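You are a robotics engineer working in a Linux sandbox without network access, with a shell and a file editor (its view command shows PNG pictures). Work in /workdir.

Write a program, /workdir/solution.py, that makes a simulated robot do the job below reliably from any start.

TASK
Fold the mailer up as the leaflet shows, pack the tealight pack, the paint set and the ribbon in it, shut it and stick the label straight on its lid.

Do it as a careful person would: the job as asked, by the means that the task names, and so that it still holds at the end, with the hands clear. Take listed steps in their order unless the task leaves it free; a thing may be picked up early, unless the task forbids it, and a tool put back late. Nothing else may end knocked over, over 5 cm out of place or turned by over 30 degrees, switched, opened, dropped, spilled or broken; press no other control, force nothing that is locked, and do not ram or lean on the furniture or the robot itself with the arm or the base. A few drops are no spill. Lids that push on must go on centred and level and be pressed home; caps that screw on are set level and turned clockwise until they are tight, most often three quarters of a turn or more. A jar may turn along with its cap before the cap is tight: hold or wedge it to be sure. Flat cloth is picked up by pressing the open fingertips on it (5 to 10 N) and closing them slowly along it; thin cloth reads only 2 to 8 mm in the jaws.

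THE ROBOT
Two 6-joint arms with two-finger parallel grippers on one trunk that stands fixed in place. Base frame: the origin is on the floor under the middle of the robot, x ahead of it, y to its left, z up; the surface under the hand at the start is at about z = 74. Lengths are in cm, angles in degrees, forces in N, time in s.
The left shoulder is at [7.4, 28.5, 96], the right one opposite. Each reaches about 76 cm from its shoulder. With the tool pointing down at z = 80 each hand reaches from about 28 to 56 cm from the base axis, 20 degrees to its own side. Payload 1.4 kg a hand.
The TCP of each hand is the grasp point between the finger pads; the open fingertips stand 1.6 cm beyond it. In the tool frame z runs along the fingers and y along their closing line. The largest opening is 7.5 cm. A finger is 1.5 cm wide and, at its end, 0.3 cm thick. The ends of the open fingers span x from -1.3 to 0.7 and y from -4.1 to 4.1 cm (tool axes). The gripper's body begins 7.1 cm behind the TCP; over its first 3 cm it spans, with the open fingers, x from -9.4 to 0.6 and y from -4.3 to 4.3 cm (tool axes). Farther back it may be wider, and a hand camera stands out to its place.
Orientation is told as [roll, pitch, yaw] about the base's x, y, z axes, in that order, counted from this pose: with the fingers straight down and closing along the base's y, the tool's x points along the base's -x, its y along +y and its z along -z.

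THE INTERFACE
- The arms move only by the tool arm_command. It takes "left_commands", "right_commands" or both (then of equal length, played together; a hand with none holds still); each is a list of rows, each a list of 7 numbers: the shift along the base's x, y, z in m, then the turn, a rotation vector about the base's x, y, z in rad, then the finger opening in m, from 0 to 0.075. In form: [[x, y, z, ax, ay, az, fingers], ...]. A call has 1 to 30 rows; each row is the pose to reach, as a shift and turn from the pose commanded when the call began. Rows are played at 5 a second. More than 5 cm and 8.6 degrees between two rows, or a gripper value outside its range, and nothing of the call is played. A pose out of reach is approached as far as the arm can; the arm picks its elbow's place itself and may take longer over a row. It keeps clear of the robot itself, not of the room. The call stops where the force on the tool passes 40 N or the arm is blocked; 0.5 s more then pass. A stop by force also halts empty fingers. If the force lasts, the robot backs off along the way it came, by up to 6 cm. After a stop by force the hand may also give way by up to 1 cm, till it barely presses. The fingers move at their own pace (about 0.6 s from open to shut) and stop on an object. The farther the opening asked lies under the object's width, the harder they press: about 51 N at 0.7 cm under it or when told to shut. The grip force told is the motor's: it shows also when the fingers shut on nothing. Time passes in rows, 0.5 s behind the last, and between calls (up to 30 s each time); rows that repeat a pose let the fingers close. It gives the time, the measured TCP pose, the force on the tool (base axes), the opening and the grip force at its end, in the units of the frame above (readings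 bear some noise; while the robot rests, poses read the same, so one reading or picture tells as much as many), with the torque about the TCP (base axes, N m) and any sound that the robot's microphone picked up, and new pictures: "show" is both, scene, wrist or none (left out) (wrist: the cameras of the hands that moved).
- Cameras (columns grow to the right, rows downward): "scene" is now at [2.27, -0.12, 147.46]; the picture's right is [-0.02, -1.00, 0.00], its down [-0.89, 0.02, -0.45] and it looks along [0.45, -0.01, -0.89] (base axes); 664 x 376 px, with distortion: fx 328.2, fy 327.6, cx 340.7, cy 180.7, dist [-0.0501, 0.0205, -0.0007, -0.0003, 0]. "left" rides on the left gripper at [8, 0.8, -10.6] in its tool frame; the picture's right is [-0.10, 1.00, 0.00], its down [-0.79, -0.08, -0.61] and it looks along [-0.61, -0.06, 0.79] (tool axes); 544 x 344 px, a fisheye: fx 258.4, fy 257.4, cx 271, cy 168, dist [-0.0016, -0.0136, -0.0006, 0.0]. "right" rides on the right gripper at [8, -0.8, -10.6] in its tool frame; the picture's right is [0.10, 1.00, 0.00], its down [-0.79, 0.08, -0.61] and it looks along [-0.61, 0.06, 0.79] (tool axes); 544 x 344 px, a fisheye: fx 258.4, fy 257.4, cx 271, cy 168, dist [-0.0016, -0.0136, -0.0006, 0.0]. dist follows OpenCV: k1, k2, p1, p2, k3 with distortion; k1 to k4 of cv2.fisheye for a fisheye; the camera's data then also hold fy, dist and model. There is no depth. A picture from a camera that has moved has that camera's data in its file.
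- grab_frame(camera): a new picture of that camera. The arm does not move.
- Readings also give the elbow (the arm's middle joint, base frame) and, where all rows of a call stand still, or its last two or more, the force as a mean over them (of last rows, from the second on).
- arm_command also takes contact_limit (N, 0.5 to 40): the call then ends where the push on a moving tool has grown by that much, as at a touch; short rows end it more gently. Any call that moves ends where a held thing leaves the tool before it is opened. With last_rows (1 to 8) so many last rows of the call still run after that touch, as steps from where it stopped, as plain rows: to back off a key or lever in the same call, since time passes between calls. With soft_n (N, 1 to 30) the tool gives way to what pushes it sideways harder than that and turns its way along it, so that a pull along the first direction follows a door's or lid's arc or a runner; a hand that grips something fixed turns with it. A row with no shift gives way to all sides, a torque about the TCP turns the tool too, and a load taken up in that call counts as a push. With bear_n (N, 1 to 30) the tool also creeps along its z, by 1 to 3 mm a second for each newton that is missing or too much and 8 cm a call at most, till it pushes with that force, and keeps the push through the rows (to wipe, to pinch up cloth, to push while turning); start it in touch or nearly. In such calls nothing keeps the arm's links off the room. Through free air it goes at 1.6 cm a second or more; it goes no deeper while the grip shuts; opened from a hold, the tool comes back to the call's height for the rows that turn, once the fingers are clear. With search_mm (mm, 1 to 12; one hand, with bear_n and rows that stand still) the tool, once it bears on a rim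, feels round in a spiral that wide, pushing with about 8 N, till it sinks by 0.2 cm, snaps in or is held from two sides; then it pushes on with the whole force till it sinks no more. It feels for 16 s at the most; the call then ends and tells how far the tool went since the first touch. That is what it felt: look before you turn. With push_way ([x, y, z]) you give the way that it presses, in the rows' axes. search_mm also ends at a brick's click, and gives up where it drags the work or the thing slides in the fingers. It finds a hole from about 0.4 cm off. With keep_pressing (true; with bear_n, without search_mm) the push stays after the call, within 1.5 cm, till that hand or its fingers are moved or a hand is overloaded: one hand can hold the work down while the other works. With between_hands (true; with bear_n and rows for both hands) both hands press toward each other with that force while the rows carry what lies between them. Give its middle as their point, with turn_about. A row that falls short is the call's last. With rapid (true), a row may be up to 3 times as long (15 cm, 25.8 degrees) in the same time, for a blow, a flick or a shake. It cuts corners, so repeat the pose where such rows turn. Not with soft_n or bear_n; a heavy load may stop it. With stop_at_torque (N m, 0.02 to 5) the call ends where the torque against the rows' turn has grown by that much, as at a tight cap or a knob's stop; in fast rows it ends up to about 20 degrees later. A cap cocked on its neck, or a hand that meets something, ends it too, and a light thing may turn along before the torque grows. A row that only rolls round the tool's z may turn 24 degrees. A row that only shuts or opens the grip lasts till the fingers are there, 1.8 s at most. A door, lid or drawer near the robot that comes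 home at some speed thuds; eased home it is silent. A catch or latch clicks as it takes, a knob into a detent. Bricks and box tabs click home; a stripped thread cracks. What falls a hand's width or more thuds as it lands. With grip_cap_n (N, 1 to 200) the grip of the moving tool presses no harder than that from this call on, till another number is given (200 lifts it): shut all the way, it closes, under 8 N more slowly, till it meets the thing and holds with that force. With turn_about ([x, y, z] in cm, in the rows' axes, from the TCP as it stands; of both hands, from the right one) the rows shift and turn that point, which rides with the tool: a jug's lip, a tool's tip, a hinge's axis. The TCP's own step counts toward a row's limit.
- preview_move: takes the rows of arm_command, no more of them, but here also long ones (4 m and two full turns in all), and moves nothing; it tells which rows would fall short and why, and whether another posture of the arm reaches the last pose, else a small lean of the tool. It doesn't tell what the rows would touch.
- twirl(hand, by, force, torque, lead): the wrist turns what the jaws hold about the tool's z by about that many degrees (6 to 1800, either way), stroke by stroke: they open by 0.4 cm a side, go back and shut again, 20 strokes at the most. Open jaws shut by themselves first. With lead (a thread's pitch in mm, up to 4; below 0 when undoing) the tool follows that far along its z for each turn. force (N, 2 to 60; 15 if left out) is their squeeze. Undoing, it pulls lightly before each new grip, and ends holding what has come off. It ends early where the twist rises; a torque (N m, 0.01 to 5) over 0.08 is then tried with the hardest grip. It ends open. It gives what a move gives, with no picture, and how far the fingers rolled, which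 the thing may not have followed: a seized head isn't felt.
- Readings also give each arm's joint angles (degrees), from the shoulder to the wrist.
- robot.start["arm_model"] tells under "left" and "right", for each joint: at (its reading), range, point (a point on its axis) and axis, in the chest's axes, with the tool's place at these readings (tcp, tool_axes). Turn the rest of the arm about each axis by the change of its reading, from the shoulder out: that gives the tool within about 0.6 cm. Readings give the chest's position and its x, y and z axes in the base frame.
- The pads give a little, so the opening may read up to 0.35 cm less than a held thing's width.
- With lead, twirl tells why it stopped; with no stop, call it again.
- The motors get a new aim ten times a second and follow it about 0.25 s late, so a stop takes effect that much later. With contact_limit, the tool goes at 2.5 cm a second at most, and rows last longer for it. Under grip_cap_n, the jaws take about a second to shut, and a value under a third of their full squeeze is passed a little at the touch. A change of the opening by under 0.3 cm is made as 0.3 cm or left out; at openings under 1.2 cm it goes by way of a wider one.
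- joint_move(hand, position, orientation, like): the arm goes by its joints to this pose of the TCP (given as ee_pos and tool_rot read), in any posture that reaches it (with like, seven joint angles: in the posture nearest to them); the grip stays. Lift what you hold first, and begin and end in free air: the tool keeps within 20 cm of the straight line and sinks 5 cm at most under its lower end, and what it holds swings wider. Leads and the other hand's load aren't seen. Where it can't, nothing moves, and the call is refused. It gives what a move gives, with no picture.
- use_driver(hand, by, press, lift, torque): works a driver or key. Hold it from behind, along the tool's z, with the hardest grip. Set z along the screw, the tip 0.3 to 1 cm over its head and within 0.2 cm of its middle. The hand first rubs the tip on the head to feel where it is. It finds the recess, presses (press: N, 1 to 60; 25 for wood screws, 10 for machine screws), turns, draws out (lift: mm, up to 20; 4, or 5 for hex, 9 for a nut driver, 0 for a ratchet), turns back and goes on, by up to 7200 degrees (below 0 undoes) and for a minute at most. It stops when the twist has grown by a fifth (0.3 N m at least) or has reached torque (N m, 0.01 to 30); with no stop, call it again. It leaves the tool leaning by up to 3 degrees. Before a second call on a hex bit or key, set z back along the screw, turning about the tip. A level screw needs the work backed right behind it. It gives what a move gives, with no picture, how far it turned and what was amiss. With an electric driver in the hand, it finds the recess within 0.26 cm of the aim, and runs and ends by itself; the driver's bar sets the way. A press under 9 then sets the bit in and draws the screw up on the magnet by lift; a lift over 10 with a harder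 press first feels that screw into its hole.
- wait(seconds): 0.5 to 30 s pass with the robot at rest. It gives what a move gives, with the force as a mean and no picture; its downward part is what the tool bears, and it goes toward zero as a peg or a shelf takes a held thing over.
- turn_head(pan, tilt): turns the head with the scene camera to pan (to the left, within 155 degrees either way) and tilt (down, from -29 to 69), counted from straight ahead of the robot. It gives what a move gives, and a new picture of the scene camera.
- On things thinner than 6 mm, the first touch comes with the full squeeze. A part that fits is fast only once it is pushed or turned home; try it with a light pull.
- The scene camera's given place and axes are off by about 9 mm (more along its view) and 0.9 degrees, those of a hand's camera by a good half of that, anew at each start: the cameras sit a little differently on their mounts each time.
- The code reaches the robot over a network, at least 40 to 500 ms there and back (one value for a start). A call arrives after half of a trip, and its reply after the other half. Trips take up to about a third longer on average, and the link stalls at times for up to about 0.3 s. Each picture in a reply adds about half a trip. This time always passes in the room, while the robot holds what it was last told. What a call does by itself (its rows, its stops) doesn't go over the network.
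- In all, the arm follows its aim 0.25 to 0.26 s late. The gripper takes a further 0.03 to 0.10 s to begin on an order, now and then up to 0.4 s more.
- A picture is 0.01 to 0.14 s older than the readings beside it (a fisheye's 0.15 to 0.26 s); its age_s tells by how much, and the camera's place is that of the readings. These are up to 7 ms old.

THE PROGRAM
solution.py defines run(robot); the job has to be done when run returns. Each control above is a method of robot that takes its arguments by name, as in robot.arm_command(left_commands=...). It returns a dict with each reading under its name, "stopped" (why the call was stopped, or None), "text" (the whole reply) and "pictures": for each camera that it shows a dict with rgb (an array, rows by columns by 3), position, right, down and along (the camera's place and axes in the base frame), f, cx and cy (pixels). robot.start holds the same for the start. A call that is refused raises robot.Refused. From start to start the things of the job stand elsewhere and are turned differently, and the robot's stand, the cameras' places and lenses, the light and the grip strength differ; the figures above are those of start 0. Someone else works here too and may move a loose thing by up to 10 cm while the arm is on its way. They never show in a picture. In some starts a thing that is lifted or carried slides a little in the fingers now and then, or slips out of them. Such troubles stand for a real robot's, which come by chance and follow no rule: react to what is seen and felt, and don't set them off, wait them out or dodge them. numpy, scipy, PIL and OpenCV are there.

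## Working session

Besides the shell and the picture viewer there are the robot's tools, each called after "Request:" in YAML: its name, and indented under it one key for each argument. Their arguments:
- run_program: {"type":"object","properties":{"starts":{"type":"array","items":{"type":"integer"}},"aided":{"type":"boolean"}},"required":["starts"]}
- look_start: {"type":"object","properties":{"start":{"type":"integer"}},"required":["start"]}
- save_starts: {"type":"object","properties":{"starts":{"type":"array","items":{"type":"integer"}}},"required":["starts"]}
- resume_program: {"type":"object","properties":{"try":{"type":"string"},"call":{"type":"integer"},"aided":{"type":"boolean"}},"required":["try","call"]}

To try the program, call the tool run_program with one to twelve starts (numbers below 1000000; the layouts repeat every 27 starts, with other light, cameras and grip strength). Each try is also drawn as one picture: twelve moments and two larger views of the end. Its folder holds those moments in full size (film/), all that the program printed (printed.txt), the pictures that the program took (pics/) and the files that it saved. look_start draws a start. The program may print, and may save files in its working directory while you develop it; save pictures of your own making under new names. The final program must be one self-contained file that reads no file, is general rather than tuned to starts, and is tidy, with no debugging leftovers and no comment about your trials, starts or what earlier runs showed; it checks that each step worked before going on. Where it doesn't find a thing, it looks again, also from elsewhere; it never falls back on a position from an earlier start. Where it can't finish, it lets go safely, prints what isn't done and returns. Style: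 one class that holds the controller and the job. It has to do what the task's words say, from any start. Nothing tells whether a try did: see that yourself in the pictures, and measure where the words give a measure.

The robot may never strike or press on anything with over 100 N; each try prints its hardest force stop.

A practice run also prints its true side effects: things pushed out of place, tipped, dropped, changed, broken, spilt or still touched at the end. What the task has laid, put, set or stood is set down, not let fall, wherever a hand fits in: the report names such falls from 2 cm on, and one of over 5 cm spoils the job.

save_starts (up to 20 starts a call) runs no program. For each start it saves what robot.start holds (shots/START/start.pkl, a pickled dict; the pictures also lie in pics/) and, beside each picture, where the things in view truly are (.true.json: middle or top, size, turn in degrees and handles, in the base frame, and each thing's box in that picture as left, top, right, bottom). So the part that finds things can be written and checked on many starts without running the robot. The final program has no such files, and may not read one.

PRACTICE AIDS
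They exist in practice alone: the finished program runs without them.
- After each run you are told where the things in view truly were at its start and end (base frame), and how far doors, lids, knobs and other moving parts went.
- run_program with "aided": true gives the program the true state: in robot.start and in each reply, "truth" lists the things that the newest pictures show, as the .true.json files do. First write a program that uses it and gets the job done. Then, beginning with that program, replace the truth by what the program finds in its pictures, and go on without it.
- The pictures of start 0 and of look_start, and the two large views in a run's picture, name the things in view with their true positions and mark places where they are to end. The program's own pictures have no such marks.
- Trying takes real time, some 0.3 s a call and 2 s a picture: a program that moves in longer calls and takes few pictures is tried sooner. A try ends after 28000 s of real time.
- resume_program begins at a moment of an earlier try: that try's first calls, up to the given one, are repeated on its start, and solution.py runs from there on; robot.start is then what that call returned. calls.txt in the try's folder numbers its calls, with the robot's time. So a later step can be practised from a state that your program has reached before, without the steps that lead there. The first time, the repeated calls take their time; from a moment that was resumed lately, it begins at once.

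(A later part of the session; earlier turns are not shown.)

```bash
cd /workdir && cat src/4_fold.py
```

```text
    # ---------------------------------------------------------------- placing the blank, raising the front wall

    def front_hand(self):
        """The hand that can best raise the front wall, and how far that is within its reach."""
        margins = {hand: self.margin(hand, *(self.placed(goal, self.box) for goal in (
            self.straddle(hand, 43), self.pinch(hand, 55, station=4), self.pinch(hand, 120, station=4))))
            for hand in HANDS}
        return max(margins.items(), key=lambda item: item[1])

    def slide_blank(self):
        """Presses the open fingers on the blank and slides it, turned as it is, till its front wall is within reach."""
        x, y, yaw = self.box
        if x > 38.8 + 0.3 * max(y - 6, 0) and self.front_hand()[1] > 0:
            return
        goal = self.choose_place(ROOM_BLANK, [40, np.clip(y, -9, 9), yaw])
        for _ in range(3):
            if np.linalg.norm((goal - self.box)[:2]) < 1.2:
                return
            touches = {hand: waypoint([1, 0, CARD] - 0.65 * rot[:, 0], rot, 7.5, -5 * UP)
                       for hand in HANDS for rot in [lean(hand, 90, 30, 0)]}
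            hand = max(HANDS, key=lambda hand: self.margin(hand, *(self.placed(touches[hand], box)
                                                                   for box in (self.box, goal))))
            arm, touch = self.arms[hand], touches[hand]
            self.approach(hand, beside(touch, 8 * UP, free=True))
            self.work(hand, [beside(touch, UP), {**touch, "step": 1}])
            arm.held_box = self.box
            for _ in range(6):
                miss = (goal - self.box) * [1, 1, 0]
                if np.linalg.norm(miss) < 0.5:
                    break
                arm.held_box = arm.held_box + miss * min(1.3, 4 / np.linalg.norm(miss))
                self.work(hand, touch, step=1.2, rest=3)
                self.locate()
            arm.held_box = None
            self.work(hand, [touch, beside(touch, UP), beside(touch, 8 * UP)])
            self.stand_by(hand)
            self.locate()
        raise RuntimeError("the blank didn't slide to its place")

    def stand_by(self, *hands):
        """Takes hands aside, out of the scene camera's view of the mailer."""
        self.move(step=4, frame=lambda hand: [np.clip(self.box[0], 38, 42), np.clip(self.box[1], -8, 8), 0],
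                  **{hand: waypoint([-3, 28 * SIDE[hand], 17], lean(hand, 45, 25, 15), free=True) for hand in hands})

    def approach(self, hand, path, *loose):
        """Brings a hand near the mailer, and follows it if it has been moved meanwhile."""
        for _ in range(3):
            self.work(hand, path, step=3.5, rest=2)
            if self.locate(*loose) < 1.5:
                return

    @staticmethod
    def front_axes(hand, angle):
        """The ways up the front wall, into the mailer and along the crease away from that hand."""
        return np.array([[-cos(angle), 0, sin(angle)], [sin(angle), 0, cos(angle)], [0, -SIDE[hand], 0]])

    def straddle(self, hand, angle, press=0, lift=0, span=6.8, **more):
        """One finger stands on the base just behind the front crease, the other at the front wall's edge."""
        up, into, along = self.front_axes(hand, angle)
        rot, heel = facing(along * sin(25) - into * cos(25), -along), [-5.05, 0, CARD] - 4 * along
        tip, force = heel + up * span / 2 - 0.65 * rot[:, 0], [3 if lift else 0, 0, -press]
        return waypoint(tip, rot, push=np.r_[force, np.cross(heel - tip, force) + [0, lift, 0]], **more)

    def pinch(self, hand, angle, press=0, lift=0, height=3.25, station=6, **more):
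        """The fingers have the front wall between them, press its crease on the table and bend it with lift."""
        up, _, along = self.front_axes(hand, angle)
        force = -press * UP
        return waypoint([-5.62, 0, CARD / 2] - station * along + height * up,
                        facing(along * sin(30) - up * cos(30), -along),
                        push=np.r_[force, np.cross(-height * up, force) + [0, lift, 0]], **more)

    def lift_front_edge(self, hand, tilt, squeeze):
        """Nips the flat front wall between its edge and the base and tilts it up; tells whether it came."""
        top = next((angle for angle in (51, 47, 43)
                    if self.margin(hand, self.placed(self.straddle(hand, angle), self.box)) > 0.5), 39)
        flat = self.straddle(hand, tilt, span=7.2, grip=7.4)
        self.approach(hand, beside(flat, 7 * UP, free=True), "front")
        self.work(hand, beside(flat, 1.5 * UP))
        self.settle(hand)
        self.work(hand, [{**flat, "step": 0.7}, self.straddle(hand, tilt, 20, span=7.2, grip=7.4)])
        self.work(hand, [dict(grip=6.9), dict(rows=2), self.straddle(hand, tilt + 1.5, 24, grip=6.9, rows=2)],
                  grip_cap_n=squeeze)
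        self.work(hand, dict(grip=0), rest=5)
        self.work(hand, [self.straddle(hand, angle, 24, min(28, 10 + 2 * angle), rows=3)
                         for angle in np.linspace(3, top, 8)], rest=10)
        lifted = self.width(hand) > 5
        self.work(hand, self.straddle(hand, top, 10, grip=7.5), rest=4)
        self.work(hand, [self.straddle(hand, top, grip=7.5), beside(self.straddle(hand, 30, grip=7.5), 5 * UP)],
                  grip_cap_n=200)
        self.angles["front"] = 25 if lifted else 8
        self.locate("front")
        return self.angles["front"] > 15

    def carry(self, hand, hold):
        """The hand that has the mailer in this hold carries it to its place, and again if it has slid or slipped."""
        arm, goal = self.arms[hand], self.place
        hold = beside(hold, (self.local(self.where(hand)) - hold["tip"]) * UP)
        for _ in range(3):
            if (abs(self.place - self.box) < [0.8, 1.2, 3]).all() or self.width(hand) < 0.12:
                break
            lifted = beside(hold, 0.5 * UP, step=1.2)
            self.work(hand, lifted)
            self.box, arm.held_box = self.place, goal
            self.work(hand, lifted, rest=2)
            self.settle(hand)
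            self.work(hand, {**hold, "push": -6 * UP}, rest=2)
            self.locate()
            goal = goal + np.clip(self.place - self.box, [-2, -2, -6], [2, 2, 6])
        if self.width(hand) < 0.12:
            raise RuntimeError("the mailer slipped out of the fingers")

    def bend_front(self, hand):
        """Takes the lifted front wall between the fingers and bends it well over; tells whether it was caught."""
        def pinch(*args, **more):
            return self.pinch(hand, *args, station=4, **more)

        slope = np.clip(self.angles["front"] + 29, 48, 60)
        under = -0.8 * self.front_axes(hand, slope)[1]
        self.work(hand, [pinch(70, height=10, grip=5.4), beside(pinch(slope, height=7.3, grip=5.4), 1.4 * under),
                         beside(pinch(slope, height=3.5, grip=5.4), under, step=1)])
        self.work(hand, pinch(slope, 2, 20, 3.5, rows=5), rest=5)
        pinched = self.width(hand) > 0.12
        if pinched:
            self.work(hand, [pinch(angle, 6, 30, 3.5) for angle in range(65, 121, 5)], rest=3)
            self.work(hand, [pinch(angle, 0, 0, 3.8) for angle in (110, 100, 90)])
            self.angles["front"], height = 90, self.where(hand)[2] - TABLE
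            self.locate()
            self.carry(hand, pinch(90))
            self.work(hand, [pinch(angle, 2, 0, height) for angle in (90, 78, 70, 64)])
            self.angles["front"] = 62
        self.release_front(hand, 62, 4)
        return pinched

    def hold_front(self):
        """The left hand takes the front wall, unless it has it, and holds it upright on the table at its place."""
        for _ in range(3):
            if self.arms["left"].held_box is not None:
                break
            self.approach("left", self.pinch("left", max(self.angles["front"], 75), height=13, grip=3, free=True))
            angle = self.angles["front"]
            self.work("left", self.pinch("left", angle, height=7.3, grip=3))
            self.settle("left")
            self.work("left", [self.pinch("left", angle, grip=3, step=1.5), dict(grip=0, rows=2)], rest=3)
            if 0.12 < self.width("left") < 0.7:
                self.arms["left"].held_box, self.angles["front"] = self.box, 90
                self.work("left", [self.pinch("left", to, 6, 18 * (angle < 80)) for to in np.linspace(angle, 90, 3)])
            else:
                self.release_front("left", angle)
        if self.arms["left"].held_box is None:
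            raise RuntimeError("the front wall can't be held")
        self.locate()
        self.carry("left", self.pinch("left", 90))
        self.work("left", self.pinch("left", 87, 10, 16))

    def release_front(self, hand="left", angle=90, station=6):
        self.work(hand, [dict(push=(0, 0, 0)), dict(grip=3.2)], rest=3)
        self.work(hand, [self.pinch(hand, angle, height=7.5, station=station, grip=3.2),
                         self.pinch(hand, max(angle, 75), height=13, station=station, grip=3.2)])
        self.arms[hand].held_box = None

    def fold_front(self):
        """Bends the front wall so far that it can be held by its faces."""
        self.place = self.choose_place(ROOM_RIGHT, [39.5, np.clip(self.box[1], -1, 3), 0], 1.1)
        for tilt, squeeze in ((-5, 13), (-6, 16), (-4, 11)):
            self.locate("front")
            self.slide_blank()
            hand = self.front_hand()[0]
            self.stand_by(*HANDS)
            bent = (self.angles["front"] > 15 or self.lift_front_edge(hand, tilt, squeeze)) and self.bend_front(hand)
            if hand == "right" or not bent:
                self.stand_by(hand)
            if bent:
                self.locate("front")
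                return
        raise RuntimeError("the front wall's edge can't be lifted")

    # ---------------------------------------------------------------- back wall, ears and side walls

    def under_lid(self, angle, effort=1):
        """The right fingertips push the lid, and with it the back wall, from behind."""
        radius, yaw, out, back, gap = (np.interp(angle, [23, 45, 65, 90, 120], keys) for keys in (
            [16.2, 12.6, 10.5, 9.8, 8.3], [13, 7, 3, 0, 0], [70, 70, 70, 66, 55], [4, 4, 3, 0, 0],
            [1.6, 1.5, 1.3, 0.9, 0.5]))
        return self.poke("lid", 5.62 + radius, -6, {"back": angle}, turn([0, 0, -yaw]) @ lean("right", 0, out, back),
                         gap, effort * (0.24 * angle + 4.2) / radius)

    def behind_back(self, angle, force):
        out, gap = (np.interp(angle, [90, 120, 150, 165], keys) for keys in ([58, 50, 35, 25], [0.8, 0.5, 0.3, 0.2]))
        return self.poke("back", 10.92, -5, {"back": angle}, lean("right", 0, out, 0), gap, force)

    def fold_back(self):
        """Tips the blank to get under the lid, and bends the back wall so far over that it stays upright."""
        def hold(*args):
            return self.pinch("left", *args)

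        self.hold_front()
        self.work("left", hold(80, 0, 8))
        self.locate()
        under = self.under_lid(23, 0)
        self.work(left=[rolled(hold(80, 0, 8), roll, 14.6) for roll in (8, 16, 24)], right=backed(under, 12, free=True))
        self.work("right", under)
        self.work(left=[rolled(hold(80, 0, 8), 16, 14.6), rolled(hold(82, 0, 10), 8, 14.6), hold(85, 12, 15)],
                  right=[under, under, self.under_lid(23)])
        self.work(left=hold(90, 12, 35), right=[self.under_lid(angle) for angle in (33, 45, 60, 75, 88, 100)])
        self.work(left=[hold(80, 10, 18), hold(65, 8, 5), hold(58, 6, 5), hold(56, 4, 5)],
                  right=[self.under_lid(110), *(self.behind_back(angle, angle / 20) for angle in (120, 130, 140))])
        for angle, force in ((150, 12), (158, 16), (163, 20), (168, 24), (170, 27)):
            self.work("right", self.behind_back(angle, force), rest=3)
            u, _, height = self.local(self.where("right"))
            if atan(height, u - 5.62) > 156.5:
                break
        self.work("right", {}, rest=12)
        self.work(right=[*(self.behind_back(angle, (angle - 80) / 15) for angle in (150, 135, 120, 105)),
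                         self.under_lid(85, 0), self.under_lid(65, 0), backed(self.under_lid(65), 10)],
                  left=[hold(56, 4, 5), hold(60, 7, 5), hold(66, 10, 10), hold(75, 10, 14), hold(90, 10, 18)])
        self.angles.update(back=92, lid=-12, left_back_ear=-33, right_back_ear=-33)
        self.locate("lid", "left_back_ear", "right_back_ear")

    def fold_flap(self, name, fold):
        """Folds an ear or a wing, and once more if it hasn't stayed."""
        for _ in range(2):
            fold(name.split("_")[0])
            self.angles[name] = 90
            self.locate("lid")
            if self.is_bent(name):
                return
        raise RuntimeError("it doesn't stay bent")

    def fold_front_ear(self, hand):
        ear = hand + "_front_ear"

        def push(angle, force=0):
            return self.poke(ear, -8.62, 12.95 * SIDE[hand], {"front": 90, ear: angle}, lean(hand, 90, 25, 0),
                             np.interp(angle, [90, 150], [0.9, 0.5]), force)

        self.steady_for(hand)
        self.approach(hand, backed(push(-25), 9, free=True))
        self.work(hand, [push(-25), *(push(angle, 1 + angle / 70) for angle in [*range(0, 166, 15), 170])], rest=4)
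        self.work(hand, [*map(push, (150, 130, 110, 90, 70)), backed(push(70), 9)])

    def fold_back_ear(self, hand):
        """Swings the ear forward from behind, then takes a new hold to push it round to the inside."""
        ear, side = hand + "_back_ear", SIDE[hand]

        def swing(angle, force=0):
            yaw, out, back, u, v, gap = (np.interp(angle, [-25, 5, 50, 90], keys) for keys in (
                [0, -10, -15, -15], [55, 52, 52, 56], [0, 0, 3, 8], [7.1, 7.1, 7.5, 8], [11.9, 12.4, 13.1, 13.25],
                [1.2, 1.1, 1, 0.9]))
            return self.poke(ear, u, v * side, {"back": 89, ear: angle}, lean(hand, yaw, out, back), gap, force)

        def push(angle, force=0):
            out, back, u, wall, gap = (np.interp(angle, [20, 60, 90, 120, 150], keys) for keys in (
                [30, 28, 25, 22, 20], [28, 25, 22, 22, 22], [9, 9, 8.8, 8.4, 7.8], [88, 88, 86, 82, 79],
                [1.5, 1.7, 1.6, 1, 0.5]))
            return self.poke(ear, u, 13.25 * side, {"back": wall, ear: angle}, lean(hand, 100, out, back), gap, force)

        behind = {**swing(-25), "tip": np.array([10.8, 12 * side, 1.7])}
        self.steady_for(hand)
        self.approach(hand, beside(behind, [-3, 8 * side, 12], free=True), "lid")
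        self.work(hand, [beside(behind, [0, 3.5 * side, 9]), beside(behind, [0, side, 2.5]), behind,
                         *(swing(angle, 0.5 + angle / 70) for angle in (-20, 5, 25, 45, 65, 85))], rest=2)
        self.work(hand, [swing(60), swing(30), beside(swing(20), [0, 2.5 * side, 8]), backed(push(20), 9), push(20)])
        self.work(hand, [push(angle, 1 + angle / 70) for angle in (40, 60, 75, 90, 105, 120, 135, 150)], rest=8)
        self.work(hand, [*map(push, (130, 110, 90, 70)), backed(push(70), 8)])

    def straighten_back(self):
        """Sets the back wall upright by the lid's edge, and bends the right wing back out of the side flap's way."""
        def fork(lid, yaw, grip, gap, force=0):
            rot = turn([0, 0, yaw]) @ sideways("right", 50, lid)
            return self.poke("lid", 16.5, -7.9, {"back": 83, "lid": lid}, rot, gap, force, grip, 1)

        around, loose = fork(-15, 0, 7.5, 4.5), fork(-12, 0, 5.5, 2.8)
        self.hold_front()
        self.work("right", [beside(around, [0, -10, 2], free=True), around, fork(-8, 15, 3.5, 0.8),
                            fork(-3, 25, 0.9, 0.15, 2)], rest=4)
        self.work("right", [fork(-8, 15, 4, 1.8), loose, beside(loose, [0, -10, 2])])
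        self.angles["left_back_ear"] = -33
        self.locate("lid")

    @staticmethod
    def wall_grip(hand, height=2.2, press=0, **more):
        """The fingers reach down on both sides of that hand's finished side wall."""
        return waypoint([-0.3, 9.47 * SIDE[hand], height], lean(hand, 0, 0, 32), push=-press * UP, **more)

    def roll_side(self, hand):
        """Tips the mailer to get under the side flap and rolls it over the ears."""
        side, holder = SIDE[hand], OTHER[hand]

        def roll(outer, inner, out, grip, gap, force, radius=4.3):
            angles = {hand + "_outer": outer, hand + "_top": inner / 2, hand + "_inner": inner / 2}
            return self.poke(hand + "_inner", -1.3, side * (16.83 + radius), angles, lean(hand, 0, out, 34), gap, force,
                             grip, side, step=1.2)

        if holder == "left":
            tip_up = [rolled(self.pinch(holder, 82, 0, 8), angle, 14.6) for angle in (8, 16)]
            set_down = [rolled(self.pinch(holder, 86, 0, 15), 8, 14.6), self.pinch(holder, 86, 12, 18)]
        else:
            tip_up = [rolled(self.wall_grip(holder, press=3), angle, -9.97) for angle in (7, 14)]
            set_down = [rolled(self.wall_grip(holder, press=5), 7, -9.97), self.wall_grip(holder, press=10)]
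        under = roll(20, 12, 50, 0, 1, 0, 4)
        self.work(**{holder: tip_up, hand: [waypoint([-3, 30 * side, 16], under["rot"], free=True), backed(under, 7)]})
        self.work(hand, under)
        self.work(holder, set_down)
        self.angles.update({f"{hand}_outer": 17, f"{hand}_top": 8, f"{hand}_inner": 7})
        self.locate()
        self.work(hand, [roll(*keys) for keys in (
            (45, 25, 45, 0, 0.8, 0.8), (70, 40, 35, 0, 0.6, 1.2), (88, 55, 25, 2, 0.4, 1.6), (90, 80, 20, 6, 0.3, 2),
            (90, 105, 15, 5.8, 0.3, 2), (90, 130, 10, 4.6, 0.3, 1))] + [self.wall_grip(hand, 2.6, 1, grip=3.8)])

    def press_tabs(self, hand):
        """The fingers keep the rolled wall shut while the palm presses its top, till both tabs click into the base."""
        def palm(height, press=0, **more):
            return waypoint([2.8, 9.47 * SIDE[hand], height], lean(hand, 0, 0, 45), **more,
                            push=[0, 0, -press, 0, -6.5 * press, 0])

        self.clicks = 0
        for _ in range(3):
            self.work(hand, palm(2.4, grip=3.4), rest=2, grip_cap_n=200)
            self.work(hand, palm(2.4), rest=3)
            if not 0.5 < self.width(hand) < 1.3:
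                break
            self.work(hand, palm(1.6, 2), rest=4, grip_cap_n=4)
            for press in (14, 20, 26):
                if self.clicks < 2:
                    self.work(hand, palm(1.2, press), rest=3)
            self.work(hand, palm(2))
            if self.clicks >= 2:
                self.work(hand, palm(2.2, grip=2), rest=2, grip_cap_n=200)
                self.work(hand, palm(1.2, 22, grip=2), rest=3)
                self.work(hand, [palm(2.4, grip=3), self.wall_grip(hand, 4, grip=3), self.wall_grip(hand, 9, grip=3)])
                self.angles.update({f"{hand}_{name}": 90 for name in ("outer", "top", "inner")})
                return
        raise RuntimeError(f"the {hand} wall's tabs didn't click home")

    def fold_side(self, hand):
        self.steady_for(hand)
        self.roll_side(hand)
        self.press_tabs(hand)
        self.locate("lid")

    def hold_tray(self):
        """The right hand takes the finished side wall, unless it has it, and holds the mailer down at its place."""
        for _ in range(3):
            if self.arms["right"].held_box is not None:
                break
            self.approach("right", self.wall_grip("right", 9, grip=3, free=True), "lid")
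            self.work("right", self.wall_grip("right", grip=3, step=1.5))
            self.work("right", self.wall_grip("right"), rest=3)
            if 0.5 < self.width("right") < 1.3:
                self.arms["right"].held_box = self.box
            else:
                self.let_go_of_tray()
        if self.arms["right"].held_box is None:
            raise RuntimeError("the side wall can't be held")
        self.locate()
        self.carry("right", self.wall_grip("right"))
        self.work("right", self.wall_grip("right", press=10))

    def steady_for(self, hand):
        """The other hand holds the mailer down while this one folds."""
        return self.hold_front() if hand == "right" else self.hold_tray()

    def let_go_of_tray(self):
        self.work("right", [self.wall_grip("right"), dict(grip=3)], rest=2)
        self.work("right", self.wall_grip("right", 10, grip=3))
        self.arms["right"].held_box = None

    def change_hands(self):
        if self.arms["left"].held_box is not None:
            self.release_front()
        self.stand_by(*HANDS)
        self.place = self.choose_place(ROOM_LEFT, [39, np.clip(self.box[1], -6, 2), 0])
        self.hold_tray()

    def place_tray(self):
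        """Sees to it that the finished mailer stands free where both arms reach it well."""
        if self.arms["right"].held_box is not None:
            self.stand_by("left")
            self.let_go_of_tray()
        self.place = self.choose_place(ROOM_TRAY, [40, np.clip(self.box[1], -6, -1), 0])
        if (abs(self.place - self.box) > [1.5, 2, 5]).any():
            self.hold_tray()
            self.let_go_of_tray()
            self.park("right")
```

```bash
cd /workdir && cat src/5_pack.py src/6_lid.py src/7_label.py src/8_job.py; cat hook.py
```

```text
    # ---------------------------------------------------------------- packing

    def grasp(self, name, centre, yaw):
        """The best waypoint within reach that takes a thing lying there across its width, and its lean, or None."""
        away = centre - self.arms["right"].points[0]
        ahead, options, (_, width, height) = atan(away[1], away[0]), [], SIZES[name]
        for yaw in ahead + np.arange(-60, 61, 20) if name == "ribbon" else [yaw, yaw + 180]:
            for back in range(22, 47, 4):
                for side in (0, -8, 8):
                    spin = turn([0, 0, yaw])
                    goal = waypoint(centre + spin @ [-0.4, 0, 0.55 + abs(side) / 25 - height / 2],
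                                    spin @ turn([side, 0, 0]) @ rpy(0, -back, 0), min(width + 2.4, 7.5), step=0.6)
                    clear_of_trunk = (goal["tip"] + goal["rot"] @ CAMERA)[0] > 20.5
                    if clear_of_trunk and self.margin("right", goal, beside(goal, 5 * UP)) > 0.7:
                        options.append((abs(back - 26) / 2 + abs(side) - cos(yaw - ahead), goal, back))
        return min(options, key=lambda option: option[0])[1:] if options else None

    def slide_thing(self, name, found):
        """Presses the fingertips on a thing that lies too far off or too near and slides it within reach."""
        away = (found.centre - self.arms["right"].points[0]) * [1, 1, 0]
        way = -away / np.linalg.norm(away) if found.centre[0] > 40 else np.array([1.0, 0, 0])
        far = 2.5 + next((far for far in range(12) if self.grasp(name, found.centre + far * way, found.yaw)), 8)
        touch = self.radial("right", found.centre + 0.3 * way + SIZES[name][2] / 2 * UP, grip=2.5, step=1)
        if not touch:
            raise RuntimeError(f"the {name} is out of reach")
        self.move(right=beside(touch, 3 * UP, free=True, step=3), rest=2)
        self.settle("right")
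        self.move(right=[{**touch, "push": -5 * UP}, beside(touch, far * way, push=2 * way - 5 * UP, step=0.7)], rest=3)
        self.move(right=[dict(push=(0, 0, 0)), beside(touch, far * way + 5 * UP)])

    def pick(self, name, found):
        """Takes a thing; gives how it lies in the tool and the tool's lean, or None if that failed."""
        for _ in range(4):
            plan = self.grasp(name, found.centre, found.yaw)
            if not plan:
                return None
            self.move(rest=2, right=beside(plan[0], 5 * UP, free=True, step=3.5))
            self.settle("right")
            last, found = found, self.find_thing(self.look("right"), name, BOARD)
            if not found:
                return None
            if np.linalg.norm(found.centre - last.centre) < 1.5:
                break
        goal, back = self.grasp(name, found.centre, found.yaw) or plan
        self.move(right=[beside(goal, 2.5 * UP, step=2), goal])
        for _ in range(2):
            if self.reply["right_wrist_force"][2] > 9:
                goal = beside(goal, 0.25 * UP)
                self.move(right=goal)
        self.move(right=dict(grip=0), rest=5, grip_cap_n=12)
        self.taken_from = goal
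        self.move(right=beside(goal, 5 * UP, grip=0, step=2), rest=4)
        if not self.holds(name):
            return None
        centre = goal["rot"].T @ (found.centre - goal["tip"]) * [1, 0, 1]
        return SimpleNamespace(centre=centre, rot=rpy(0, -back, 0).T, back=back)

    def holds(self, name):
        return abs(self.width("right") - SIZES[name][1]) < 0.6 and self.reply["right_grip_force"] > 2

    def filling(self):
        """The area of what lies in the mailer, as far as the scene camera sees it."""
        self.place_tray()
        self.locate("lid")
        camera, (u, v) = self.look(), np.mgrid[-3:5:0.25, -8:8:0.25]
        red, green, _ = self.channels(camera)
        pixels = self.project(camera, self.at(np.stack([u, v, np.full_like(u, 2.2)], -1), self.box))
        return self.sample((red < 1.22 * green) | (red > 2.1 * green), pixels).sum() / 16

    def put(self, name, held):
        """Carries the thing in over the side wall and sets it down on the base, feeling for a way past the walls."""
        v, tilt = PLACES[name]
        rot, gate = lean("right", 0, tilt, min(held.back, 34)), waypoint([-1, -23, 10], lean("right", 0, 0, 26))
        corners = (np.vstack(self.corners(name)) @ held.rot.T + held.centre) @ rot.T
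        self.move(step=3, right=backed(beside(self.aim("right"), 3 * UP), 2, free=True))
        self.approach("right", {**gate, "free": True}, "lid")
        for u in (0.8, -0.2, 1.6):
            if not self.holds(name):
                break
            down = waypoint([u - corners[:, 0].mean(), v - corners[:, 1].mean(), CARD - corners[:, 2].min()], rot)
            above = beside(down, [0, -0.3 * v, 7.5])
            self.work("right", [beside(above, [-1, 0, 1]), above], rest=2)
            self.settle("right")
            self.work("right", beside(down, 2.4 * UP, step=1.5), rest=2)
            if self.where("right")[2] < self.aim("right")["tip"][2] + 1.2:
                self.settle("right")
                self.work("right", {**down, "step": 0.8, "push": -2 * UP}, rest=2)
                wide, self.taken_from = SIZES[name][1] + 0.6, None
                self.work("right", {**down, "grip": wide}, rest=3, grip_cap_n=200)
                self.work("right", [backed(down, 3, grip=wide), waypoint([-2.5, 0.6 * v, 10.5], rot, wide)])
                break
            self.work("right", above)
        self.work("right", gate)

    def put_back(self):
        """Sets what the right hand carries down where it was taken from."""
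        goal, self.taken_from = self.taken_from, None
        if goal and self.width("right") > 1.5 and self.reply["right_grip_force"] > 2:
            self.move(right=[beside(self.aim("right"), 4 * UP, grip=0), beside(goal, 8 * UP, grip=0, free=True, step=3),
                             {**goal, "grip": 0}, {**goal, "rows": 4}, beside(goal, 6 * UP, step=2)])

    def pack(self):
        """Packs the things one by one; one that can't be reached waits until the others are out of its way."""
        failures, waited = 0, set()
        while self.to_pack:
            name, filling = self.to_pack[0], self.filling()
            self.filled = filling if self.filled is None else self.filled
            if filling > self.filled + 7:
                self.filled, failures = filling, 0
                self.to_pack.pop(0)
                continue
            failures += 1
            if failures > 4:
                raise RuntimeError(f"the {name} didn't get into the mailer")
            found = self.seek("right", name, BOARD, self.to_pack[1:])
            if self.grasp(name, found.centre, found.yaw):
                held = self.pick(name, found)
                if held:
                    self.put(name, held)
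                self.put_back()
                self.move(right=dict(grip=7.5), grip_cap_n=200)
            elif found.centre[0] > 40 and len(self.to_pack) > 1 and name not in waited:
                waited.add(name)
                self.to_pack.append(self.to_pack.pop(0))
            else:
                self.slide_thing(name, found)

    # ---------------------------------------------------------------- shutting the lid

    def lid_grip(self, angle, press=0, **more):
        """The right fingers have the upright lid's edge between them."""
        return waypoint(self.folded("lid", [16.5, -7.1, 0], {"back": 90, "lid": angle}), sideways("right", 60, angle),
                        push=-press * UP, **more)

    def fold_wing(self, hand):
        """Swings a wing round into the jaws and squeezes it flat on the lid, so that it stays at a right angle."""
        side, wing = SIDE[hand], hand + "_wing"

        def push(angle, grip, force=0, radius=3.9):
            rot = turn([0, 0, side * np.interp(angle, [45, 150], [15, 0])]) @ sideways(hand, 62 - 4 * side, 5)
            return self.poke(wing, 17.3, side * (8.62 + radius), {"back": 90, "lid": 5, wing: angle}, rot,
                             np.interp(angle, [0, 90, 150, 180], [0.9, 0.6, 0.4, 0.15]), force, grip, side)

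        holder, hold = OTHER[hand], self.pinch(OTHER[hand], 90, station=2)
        clear = beside(hold, [-1.8, 0, 0], grip=5)
        self.place_tray()
        self.stand_by(*HANDS)
        self.approach(holder, beside(clear, 6 * UP, free=True), "lid")
        self.work(holder, [clear, hold], rest=3)
        if not 0.12 < self.width(holder) < 0.7:
            raise RuntimeError("the front wall can't be held")
        self.work(holder, {**hold, "push": -10 * UP})
        self.locate()
        self.work(hand, [beside(push(-40, 2), [0, 6 * side, 0], free=True), push(-40, 2)])
        for angle, grip in ((25, 3), (50, 5), (75, 6.5), (100, 6.3), (125, 4.8)):
            self.drive(hand, push(angle, grip, 3 + angle / 125))
        self.work(hand, push(180, 0, 0, 2.4), rest=3)
        self.work(hand, [push(125, 4.4), push(100, 6), push(60, 6.5), beside(push(60, 6.5), [0, 3 * side, 0])])
        self.work(holder, [hold, {**clear, "rows": 4}, beside(clear, 6 * UP)])
        self.stand_by(*HANDS)
        self.angles["lid"] = 0

    def tuck_grip(self, lid, tuck, back, radius, grip=None, out=50, push=(0, 0, 0)):
        """One left finger lies on the tuck flap; without a given opening, the other lies on the lid's outside."""
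        angles, rot = {"back": 90, "lid": lid, "tuck": tuck}, sideways("left", out, back)
        if grip is None:
            normal = np.array([cos(lid), 0, sin(lid)])
            span = self.folded("lid", [15, 0, 0], angles) - self.folded("tuck", [22.95 + radius, 0, -0.3], angles)
            grip = (0.2 + span @ normal) / (rot[:, 1] @ normal)
        return {**self.poke("tuck", 22.95 + radius, 0, angles, rot, 0.3, 0, grip, 1), "push": np.array(push, float)}

    def bend_tuck(self):
        """Bends the tuck flap over in small steps, always pushing square on it; tells whether it came round."""
        behind = self.tuck_grip(6, -35, 0, 4.2, 4)
        self.work("left", [beside(behind, [0, 13, 0], free=True), behind, self.tuck_grip(6, -5, 10, 3.7, 4)])
        tuck, force = 0, 2.5
        for _ in range(25):
            ahead = tuck + 12
            back, grip = (np.interp(ahead, [10, 40, 70, 100], keys) for keys in ([15, 25, 12, -5], [4, 4, 4.6, 5]))
            push = -(force + ahead / 40) * np.array([cos(ahead + 3), 0, sin(ahead + 3)])
            goal = self.tuck_grip(6, ahead, back, 3.7, grip, push=push)
            self.work(left=beside(goal, self.lid_shift(), push=push), right=dict(push=[-push[0] / 2, 0, -6]), rest=2)
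            u, _, z = (self.local(self.where("left")) - goal["rot"][:, 1] * grip / 2 - self.lid_shift()
                       - self.folded("tuck", [22.95, 0, 0], {"back": 90, "lid": 6}))
            tuck = atan(-u, z) - 2
            force += np.clip((ahead - tuck - 2) / 12, -0.6, 0.7)
            if tuck > 98 or not 2 < np.hypot(u, z) < 5.4:
                break
        bent = tuck > 98 and 2 < np.hypot(u, z) < 5.4
        if bent:
            self.work("left", [beside(self.tuck_grip(6, tuck, -8, 3.7), self.lid_shift(), push=-press * UP, rows=4)
                               for tuck, press in ((115, 6), (130, 5), (148, 3.5))], rest=3)
            self.work("left", [self.tuck_grip(6, 115, -5, 3.8), self.tuck_grip(6, 90, 0, 3.8, 5.5)])
        loose = self.tuck_grip(6, 50, 0, 4.4, 6.5)
        self.work("left", [beside(loose, (0 if bent else 3) * UP), beside(loose, [0, 12, 3])], right=dict(push=-6 * UP))
        return bent

    def lid_shift(self):
        """How far the lid has pushed the right hand aside."""
        return (self.local(self.where("right")) - self.local(self.aim("right")["tip"])) * [1, 1, 0]

    def fold_tuck(self):
        """The right hand holds the lid by its edge while the left one bends the tuck flap."""
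        self.place_tray()
        self.stand_by(*HANDS)
        for _ in range(3):
            around = self.lid_grip(np.clip(self.angles["lid"], -15, 0), grip=7)
            self.approach("right", beside(around, [0, -11, 0], free=True), "lid")
            self.work("right", [around, self.lid_grip(3, grip=5), self.lid_grip(5)], rest=3)
            self.work("right", self.lid_grip(5, 6))
            self.angles["lid"] = 5
            self.locate()
            held = self.width("right") > 0.12 and self.local(self.where("right"))[1] > -8.1
            bent = held and any(self.bend_tuck() for _ in range(3))
            self.work("right", self.lid_grip(5, grip=5), rest=2)
            self.work("right", beside(self.lid_grip(5, grip=5), [0, -9, 0]))
            if bent:
                self.angles["tuck"] = 78
                return
        raise RuntimeError("the tuck flap can't be bent")

    def shut_lid(self):
        """Keeps the tuck flap bent under while the lid swings down behind the front wall, then presses it home."""
        def swing(lid, tuck, grip=None, back=0):
            back += lid - np.interp(lid, [6, 45], [16, 30])
            push = np.interp(lid, [20, 50], [-0.8, 0]), 0, np.interp(lid, [20, 60], [-3.4, -2.4])
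            return self.tuck_grip(lid, tuck, back, 3.6, grip, np.interp(lid, [6, 45], [50, 35]), push)

        def press(lid, back, grip, force):
            rot = sideways("left", 35, back)
            return self.poke("lid", 19.93, 0, {"back": 90, "lid": lid}, rot, 0.2, force, grip, -1)

        start = max(self.lid_angle() + 3, 6)
        if start < 65:
            over = beside(swing(start, 50, 6.5, 10), 0.2 * UP)
            self.approach("left", beside(over, [0, 13, 0], free=True))
            self.work("left", [over, {**swing(start, 88, 5, 5), "push": -UP},
                               *({**swing(start, tuck, back=2), "push": -2 * UP} for tuck in (110, 128))], rest=2)
            for lid, tuck in ((25, 130), (45, 132), (55, 132), (65, 132), (75, 128)):
                if lid > start:
                    self.drive("left", swing(lid, tuck), 0.4)
        else:
            self.approach("left", backed(press(76, 35, 5, 0), 8, free=True))
        self.work("left", [{**press(*keys), "rows": 4} for keys in (
            (76, 35, 5, 3), (80, 15, 7.5, 4), (87, 5, 7.5, 6), (90, 5, 7.5, 8))], rest=4)
        self.work("left", [press(90, 5, 7.5, 0), backed(press(90, 5, 7.5, 0), 12)])
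        self.angles["lid"] = 90
        if self.lid_angle() < 90:
            raise RuntimeError("the lid doesn't stay shut")

    # ---------------------------------------------------------------- the label

    def peel_label(self):
        """Pinches the corner that stands out of the feeder and peels the label off; gives its slip, or None."""
        found, corner = self.seek("left", "label", FEEDER), np.array([-2.4, 3.1, 0])

        def go(path, **more):
            self.move(frame=lambda hand: np.r_[found.centre[:2], found.yaw], **more,
                      left=[{**goal, "tip": goal["tip"] + (found.centre[2] - TABLE) * UP} for goal in path])

        def peel(angle, force):
< truncated lines 262-294 >
...rner + [-3, -6, 12], label_grip(65))])
        return self.label_slip()

    def dabs(self, spots):
        """Waypoints of the right fingertips that press on these spots of the lid, one by one."""
        path = []
        for u, v in spots:
            down = waypoint([u, v, LID_TOP], lean("right", 0, 22, 10), push=-6 * UP)
            path += [beside(down, 0.9 * UP), down, down, beside(down, 0.9 * UP)]
        return path

    def stick_label(self):
        """Lays the label down from its far edge on, holds it there to let go of its corner and presses all of it on."""
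        def lay(angle, height=0, **more):
            return waypoint([3.3 - 5.4 * cos(angle), 3.1, LID_TOP + 5.4 * sin(angle) + height], label_grip(30), **more)

        slip = self.slip = self.peel_label() if self.slip is None else self.label_slip()
        if slip is None:
            raise RuntimeError("the label isn't in the fingers")
        watch = waypoint([0, -11, LID_TOP + 7], lean("right", 0, 22, 10), free=True)
        self.locate()
        self.approach("left", beside(lay(30, 7), [-2, 6, 0], free=True))
        self.work(left=lay(30, 2, step=1.5), right=watch, rest=3)
        self.settle("left")
        self.arms["left"].held_box = np.r_[self.at([-slip[0], -slip[1], 0], self.box)[:2], self.box[2] - slip[2]]
        self.slip = None
        self.work("left", [lay(30, 1.5, step=1), *(lay(angle, step=0.5) for angle in (30, 20, 11))], rest=2)
        path = self.dabs([(2.2, -3.2), (2.2, -1.1), (2.2, 1.1), (2.2, 3.2), (0, -3.2), (0, -1.1), (1.2, 0.8)])
        self.work("right", beside(path[0], UP))
        self.settle("right")
        self.work("right", path[:-1] + [dict(push=-10 * UP)], rest=2)
        loose = beside(lay(11), [0.3, 0, 0.5], grip=1.6)
        self.work("left", loose, rest=3)
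        self.work("left", [*(beside(loose, [-far, 0.4 * far, 0.1 * far], step=0.7) for far in (1.5, 3, 4.5)),
                           beside(loose, [-4, 4, 8], rot=label_grip(55))])
        self.arms["left"].held_box = None
        self.work("right", path[-1:] + self.dabs([(u, v) for u in (2.2, 0, -2.2) for v in (-3.4, -1.1, 1.1, 3.4)]))
        self.work("right", watch)
        self.park(*HANDS)
        self.locate("lid")
        found = self.find_thing(self.look(), "label", LID_TOP)
        if not found or (abs(self.local(found.centre)[:2]) > [2.2, 4]).any() or abs(found.yaw - self.box[2]) > 10:
            raise RuntimeError("the label isn't straight on the lid")

    def label_slip(self):
        """Lets the label hang before the scene camera; gives how it has slid and turned in the fingers, or None."""
        self.move(left=waypoint([42, 10, TABLE + 22], label_grip(100), free=True), rest=3)
        self.settle("left")
        camera, rot = self.look(), turn([0, 100, 0])
        centre = self.where("left") + rot @ [2.1, -3.1, 0]
        ways = np.array([[*0.6 * rot[:, 0], 0, 0, 0], [*0.6 * rot[:, 1], 0, 0, 0], [0, 0, 0, *6 * rot[:, 2]]])
        fit = self.fit_thing(camera, "label", self.thing_mask(camera, "label"), centre, rot, ways,
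                             np.mgrid[-4:5, -4:5, -6:7].reshape(3, -1).T)
        return np.r_[((fit.centre - centre) @ rot)[:2], turn_of(rot.T @ fit.rot)[2]] if fit.score > 0.6 else None

    # ---------------------------------------------------------------- the job

    def steps(self):
        """What is to be done, the method that does it, and the creases that it leaves in doubt if it fails."""
        def flap(name, fold):
            return f"fold the {name.replace('_', ' ')} in", partial(self.fold_flap, name, fold), [name, "lid"]

        def side(hand):
            return (f"roll the {hand} side wall over", partial(self.fold_side, hand),
                    [f"{hand}_outer", f"{hand}_inner", f"{hand}_top"])

        return [("find the flat mailer", self.survey, []),
                ("raise the front wall", self.fold_front, ["front"]),
                flap("right_front_ear", self.fold_front_ear),
                ("raise the back wall", self.fold_back, ["back", "lid"]),
                flap("right_back_ear", self.fold_back_ear),
                ("set the back wall upright", self.straighten_back, ["lid"]),
                side("right"),
                ("change hands", self.change_hands, ["lid"]),
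                flap("left_front_ear", self.fold_front_ear),
                flap("left_back_ear", self.fold_back_ear),
                side("left"),
                ("pack the three things", self.pack, ["lid"]),
                flap("left_wing", self.fold_wing),
                ("bend the tuck flap", self.fold_tuck, ["lid", "tuck"]),
                flap("right_wing", self.fold_wing),
                ("shut the lid", self.shut_lid, []),
                ("stick the label on", self.stick_label, [])]

    def let_go(self):
        """Stops pushing, sets down what is carried, opens both hands and takes them clear of the work."""
        with suppress(RuntimeError, self.robot.Refused):
            self.move(**{hand: dict(push=(0, 0, 0), rows=5) for hand in HANDS})
        self.halt()
        with suppress(RuntimeError, self.robot.Refused):
            self.put_back()
        for hand, arm in self.arms.items():
            if hand == "left" and self.slip is not None:
                continue
            with suppress(RuntimeError, self.robot.Refused):
                self.move(**{hand: dict(grip=min(self.width(hand) + 2.4, 7.5), rows=2)}, rest=2, grip_cap_n=200)
                arm.held_box, here = None, self.aim(hand)
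                ways = [backed(here, 9), beside(backed(here, 5), 5 * UP), beside(here, 7 * UP)]
                if here["tip"][2] < TABLE + 21:
                    self.move(step=1.5, **{hand: max(ways, key=lambda goal: min(self.margin(hand, goal), 1))})
        for hand, arm in self.arms.items():
            with suppress(RuntimeError, self.robot.Refused):
                self.park(hand)
            with suppress(self.robot.Refused):
                self.reply = self.robot.joint_move(hand=hand, position=[30, 42 * SIDE[hand], 97.5],
                                                   orientation=[0, 0, 0], like=self.reply[hand + "_joint angles"])
                arm.sent, arm.q = (np.array([30, 42 * SIDE[hand], 97.5]), DOWN), self.read_joints(hand)

    def attempt(self, what, step, creases):
        """Does a step, beginning it anew if something goes wrong; tells whether it got done."""
        for _ in range(3):
            try:
                step()
                return True
            except (RuntimeError, self.robot.Refused) as trouble:
                print(f"Trying to {what}: {trouble}.")
                self.let_go()
                self.relocate(creases)
        return False

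    def run(self):
        steps = self.steps()
        while steps and self.attempt(*steps[0]):
            steps.pop(0)
        if steps:
            print("Not done: " + "; ".join(what for what, _, _ in steps) + ".")
        else:
            print("The mailer is folded, packed, shut and labelled.")


def run(robot):
    Job(robot).run()


# ======================================================== development hook
import pickle, sys, time, traceback
np.set_printoptions(suppress=True, linewidth=170, precision=2)
SHORT = {'front wall':'F','back wall':'B','lid':'L','tuck flap':'T','left front ear':'lfe','right front ear':'rfe','left back ear':'lbe','right back ear':'rbe','left outer wall':'lo','right outer wall':'ro','left wall top':'lt','right wall top':'rt','left inner wall':'li','right inner wall':'ri','left lid wing':'lw','right lid wing':'rw'}
PIV = {'F': (-5.62, 0), 'B': (5.62, 0), 'lo': (0, 9.82), 'ro': (0, -9.82)}
def log(*a):
    with open('log.txt', 'a') as f: print(*a, file=f)
def truebox(truth):
    T = {t['name']: t for t in truth}; m = T.get('mailer')
    if not m: return None
    A = {SHORT[n[7:]]: t for n, t in T.items() if n[7:] in SHORT}
    y = [atan(A[k]['axis'][1], A[k]['axis'][0]) + o for k, o in (('F', -90), ('B', 90), ('L', 90), ('lo', 0), ('ro', 180)) if k in A]
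    return np.array([*m['centre'][:2], np.mean([(a + 180) % 360 - 180 for a in y]) if y else (m['yaw'] + 270) % 360 - 180])
class Counted:
    def __init__(s, robot, n=0): s._r = robot; s.n = n; s.notes = []; s.start = robot.start; s.Refused = robot.Refused; s.truth = robot.start.get('truth') or []
    def __getattr__(s, name):
        f = getattr(s._r, name)
        def call(**k):
            o = f(**k); s.n += 1
            if name == 'preview_move' and 'short' in o['text']: s.notes[:] = [n for n in s.notes if n[:2] != 'PV'] + ['PV%d:' % (1 + sum(int(n[2]) for n in s.notes if n[:2] == 'PV') % 9) + re.sub(r'hand would fall short|the arm would meet|; .*', '', o['text'])[:60]]
            if o.get('truth'): s.truth = o['truth']
            s.notes += re.findall('heard:.*', o.get('text', '')) + ([o['stopped'][:90]] if o.get('stopped') else []) + re.findall('.*short.*', o.get('text', '') if name != 'preview_move' else '')
            return o
        return call
class Dev(Job):
    gauge = np.zeros(3); last = {}; known = {}
    def caller(s):
        f = sys._getframe(1)
        while f.f_code.co_name in ('move', 'work', 'play', 'drive', 'settle', 'tell', 'approach', 'look', 'carry', 'locate', 'stand_by', 'park', '<genexpr>', '<lambda>'): f = f.f_back
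        return f'{f.f_code.co_name}:{f.f_lineno}'
    def tell(s, hands=(), tag=''):
        T = {t['name']: t for t in s.robot.truth}; A = {SHORT[n[7:]]: round(t['now']) for n, t in T.items() if n[7:] in SHORT}
        ch = {k: v for k, v in A.items() if abs(v - s.last.get(k, 0)) > 1.5}; s.last = {**s.last, **ch}; s.known = {**s.known, **A}
        b = truebox(s.robot.truth); box = ''
        if b is not None and s.box is not None:
            d = b - s.gauge - s.box; box = 'd[%.1f,%.1f,%.0f]' % tuple(d) + (' tilt%d' % T['mailer']['tilt'] if T['mailer']['tilt'] > 1 else '')
        H = ' '.join(f"{h[0].upper()}{(s.local(s.where(h)) if s.box is not None else s.where(h)).round(1).tolist()}F{np.array(s.reply[h + '_wrist_force']).round().astype(int).tolist()}g{s.width(h):.1f}/{s.reply[h + '_grip_force']:.0f}".replace(' ', '') for h in hands)
        log(f"[{s.robot.n}] {s.caller()} {tag}", ' '.join(f'{k}={v}' for k, v in ch.items()), '|', box, H, *s.robot.notes); s.robot.notes.clear()
    def play(s, rows, **k):
        try: super().play(rows, **k)
        finally:
            if s.caller()[:6] != 'settle' and sys._getframe(1).f_code.co_name != 'settle': s.tell(list(rows))
        for c in WATCH.get(s.caller().split(':')[0], ()): s.look(c)
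    def move(s, **k):
        P = {h: (k[h] if isinstance(k[h], list) else [k[h]]) for h in HANDS if h in k}
        if s.caller().split(':')[0] not in WATCH: return super().move(**k)
        n = max(map(len, P.values()))
        for i in range(n): super().move(**{**k, **{h: p[i] if i < len(p) else {} for h, p in P.items()}, **({} if i == n - 1 else {'rest': 0})})
    def look(s, name='scene'):
        c = super().look(name)
        pickle.dump(dict(camera=c, box=s.box, angles=s.angles, truth=s.robot.truth, gauge=s.gauge, known=s.known), open(f'snap_{s.robot.n:03d}_{s.caller().split(":")[0]}_{name}.pkl', 'wb'))
        return c
    def fit_mailer(s, camera, loose, reach):
        f = super().fit_mailer(camera, loose, reach); b = truebox(s.robot.truth)
        if reach == 4: return f
        if f and (loose or abs(f.x[:3] / [1, 1, 4]).max() > .3 or f.wrong > 15 or b is None or abs((f.box - b + s.gauge) / [1, 1, 4]).max() > .3): log('    fit', reach, 'moved', f.x[:3], 'err', f.box - (b - s.gauge) if b is not None else '', {k: round(f.angles[k]) for k in loose}, f.matched, f.wrong)
        if not f: log('    fit none')
        return f
    def calibrate(s, *a):
        ok = super().calibrate(*a); b = truebox(s.robot.truth)
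        if ok and b is not None: s.gauge = b - s.box
        log('calibrated', ok, s.box, 'gauge', s.gauge); return ok
    def filling(s):
        a = super().filling(); log('    filling', a, [(t['name'], s.local(t['centre'] - np.r_[s.gauge[:2], 0]).round(1).tolist(), t['yaw'], t['tilt']) for t in s.robot.truth if t['name'] in PLACES]); return a
    def is_bent(s, name):
        r = super().is_bent(name); log('    is_bent', name, r); return r
    def lid_angle(s):
        r = super().lid_angle(); log('    lid_angle', r); return r
    def choose_place(s, *a):
        g = super().choose_place(*a); log('    place', g); return g
    def relocate(s, c):
        super().relocate(c); log('    relocated', s.box, {k: round(s.angles.get(k, 0)) for k in c})
    def save(s, name):
        pickle.dump(dict(n=s.robot.n, seen={h: s.read_joints(h) for h in HANDS}, job={k: v for k, v in s.__dict__.items() if k not in ('robot', 'reply')}), open('ck_' + name + '.pkl', 'wb'))
        log(f"== {name} call {s.robot.n} t={s.reply['time_s']:.0f} cpu={time.process_time():.0f}", s.box, ' '.join(f'{k}={v}' for k, v in s.known.items() if abs(v) > 2))
NAMES = 'find front rfe back rbe straight rside change lfe lbe lside tea lw tuck rw shut label'.split()
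def run(robot):
    j = Dev(Counted(robot))
    def logged(step):
        def go():
            try: step()
            except Exception:
                log('TROUBLE', [f'{f.name}:{f.lineno}' for f in traceback.extract_tb(sys.exc_info()[2])[1:]], repr(sys.exc_info()[1]))
                try: j.look()
                except Exception: pass
                if not RETRY: raise KeyboardInterrupt
                raise
        return go
    try:
        if RESUME:
            import glob
            sts = [(p, pickle.load(open(p, 'rb'))) for r in (RESUME if isinstance(RESUME, list) else [RESUME]) for p in glob.glob('/workdir/runs/%s*/ck_%s.pkl' % r)]
            p, st = min(sts, key=lambda e: sum(abs(e[1]['job']['arms'][h].q - j.read_joints(h)).sum() for h in HANDS) if 'seen' not in e[1] else sum(abs(e[1]['seen'][h] - j.read_joints(h)).sum() for h in HANDS))
            first = p.split('ck_')[1][:-4]; first = {'pai': 'tea', 'rib': 'tea'}.get(first, first); log('resumed', p); st['job']['filled'] = None if isinstance(st['job'].get('filled'), dict) else st['job'].get('filled'); j.__dict__.update(st['job']); j.robot.n = st['n']; fix(j)
        for name, (what, step, creases) in list(zip(NAMES, j.steps()))[NAMES.index(first) if RESUME else 0:]:
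            j.save(name)
            if name == UNTIL: break
            if not j.attempt(what, logged(step), creases): log('FAILED', name); return
        else: j.save('end')
        extra(j)
    except (Exception, KeyboardInterrupt):
        log('FAILED', [f'{f.name}:{f.lineno}' for f in traceback.extract_tb(sys.exc_info()[2])], repr(sys.exc_info()[1]))
RETRY = True
RESUME = None; UNTIL = None; WATCH = {}
def extra(j): pass
def fix(j): pass
def _slip(s):
    r = Job.label_slip(s); log('    slip', r, [(s.local(np.array(t['centre']) - np.r_[s.gauge[:2], 0]) - s.local(s.where('left')), t['yaw'], t['tilt']) for t in s.robot.truth if t['name'] == 'label']); return r
Dev.label_slip = _slip
```

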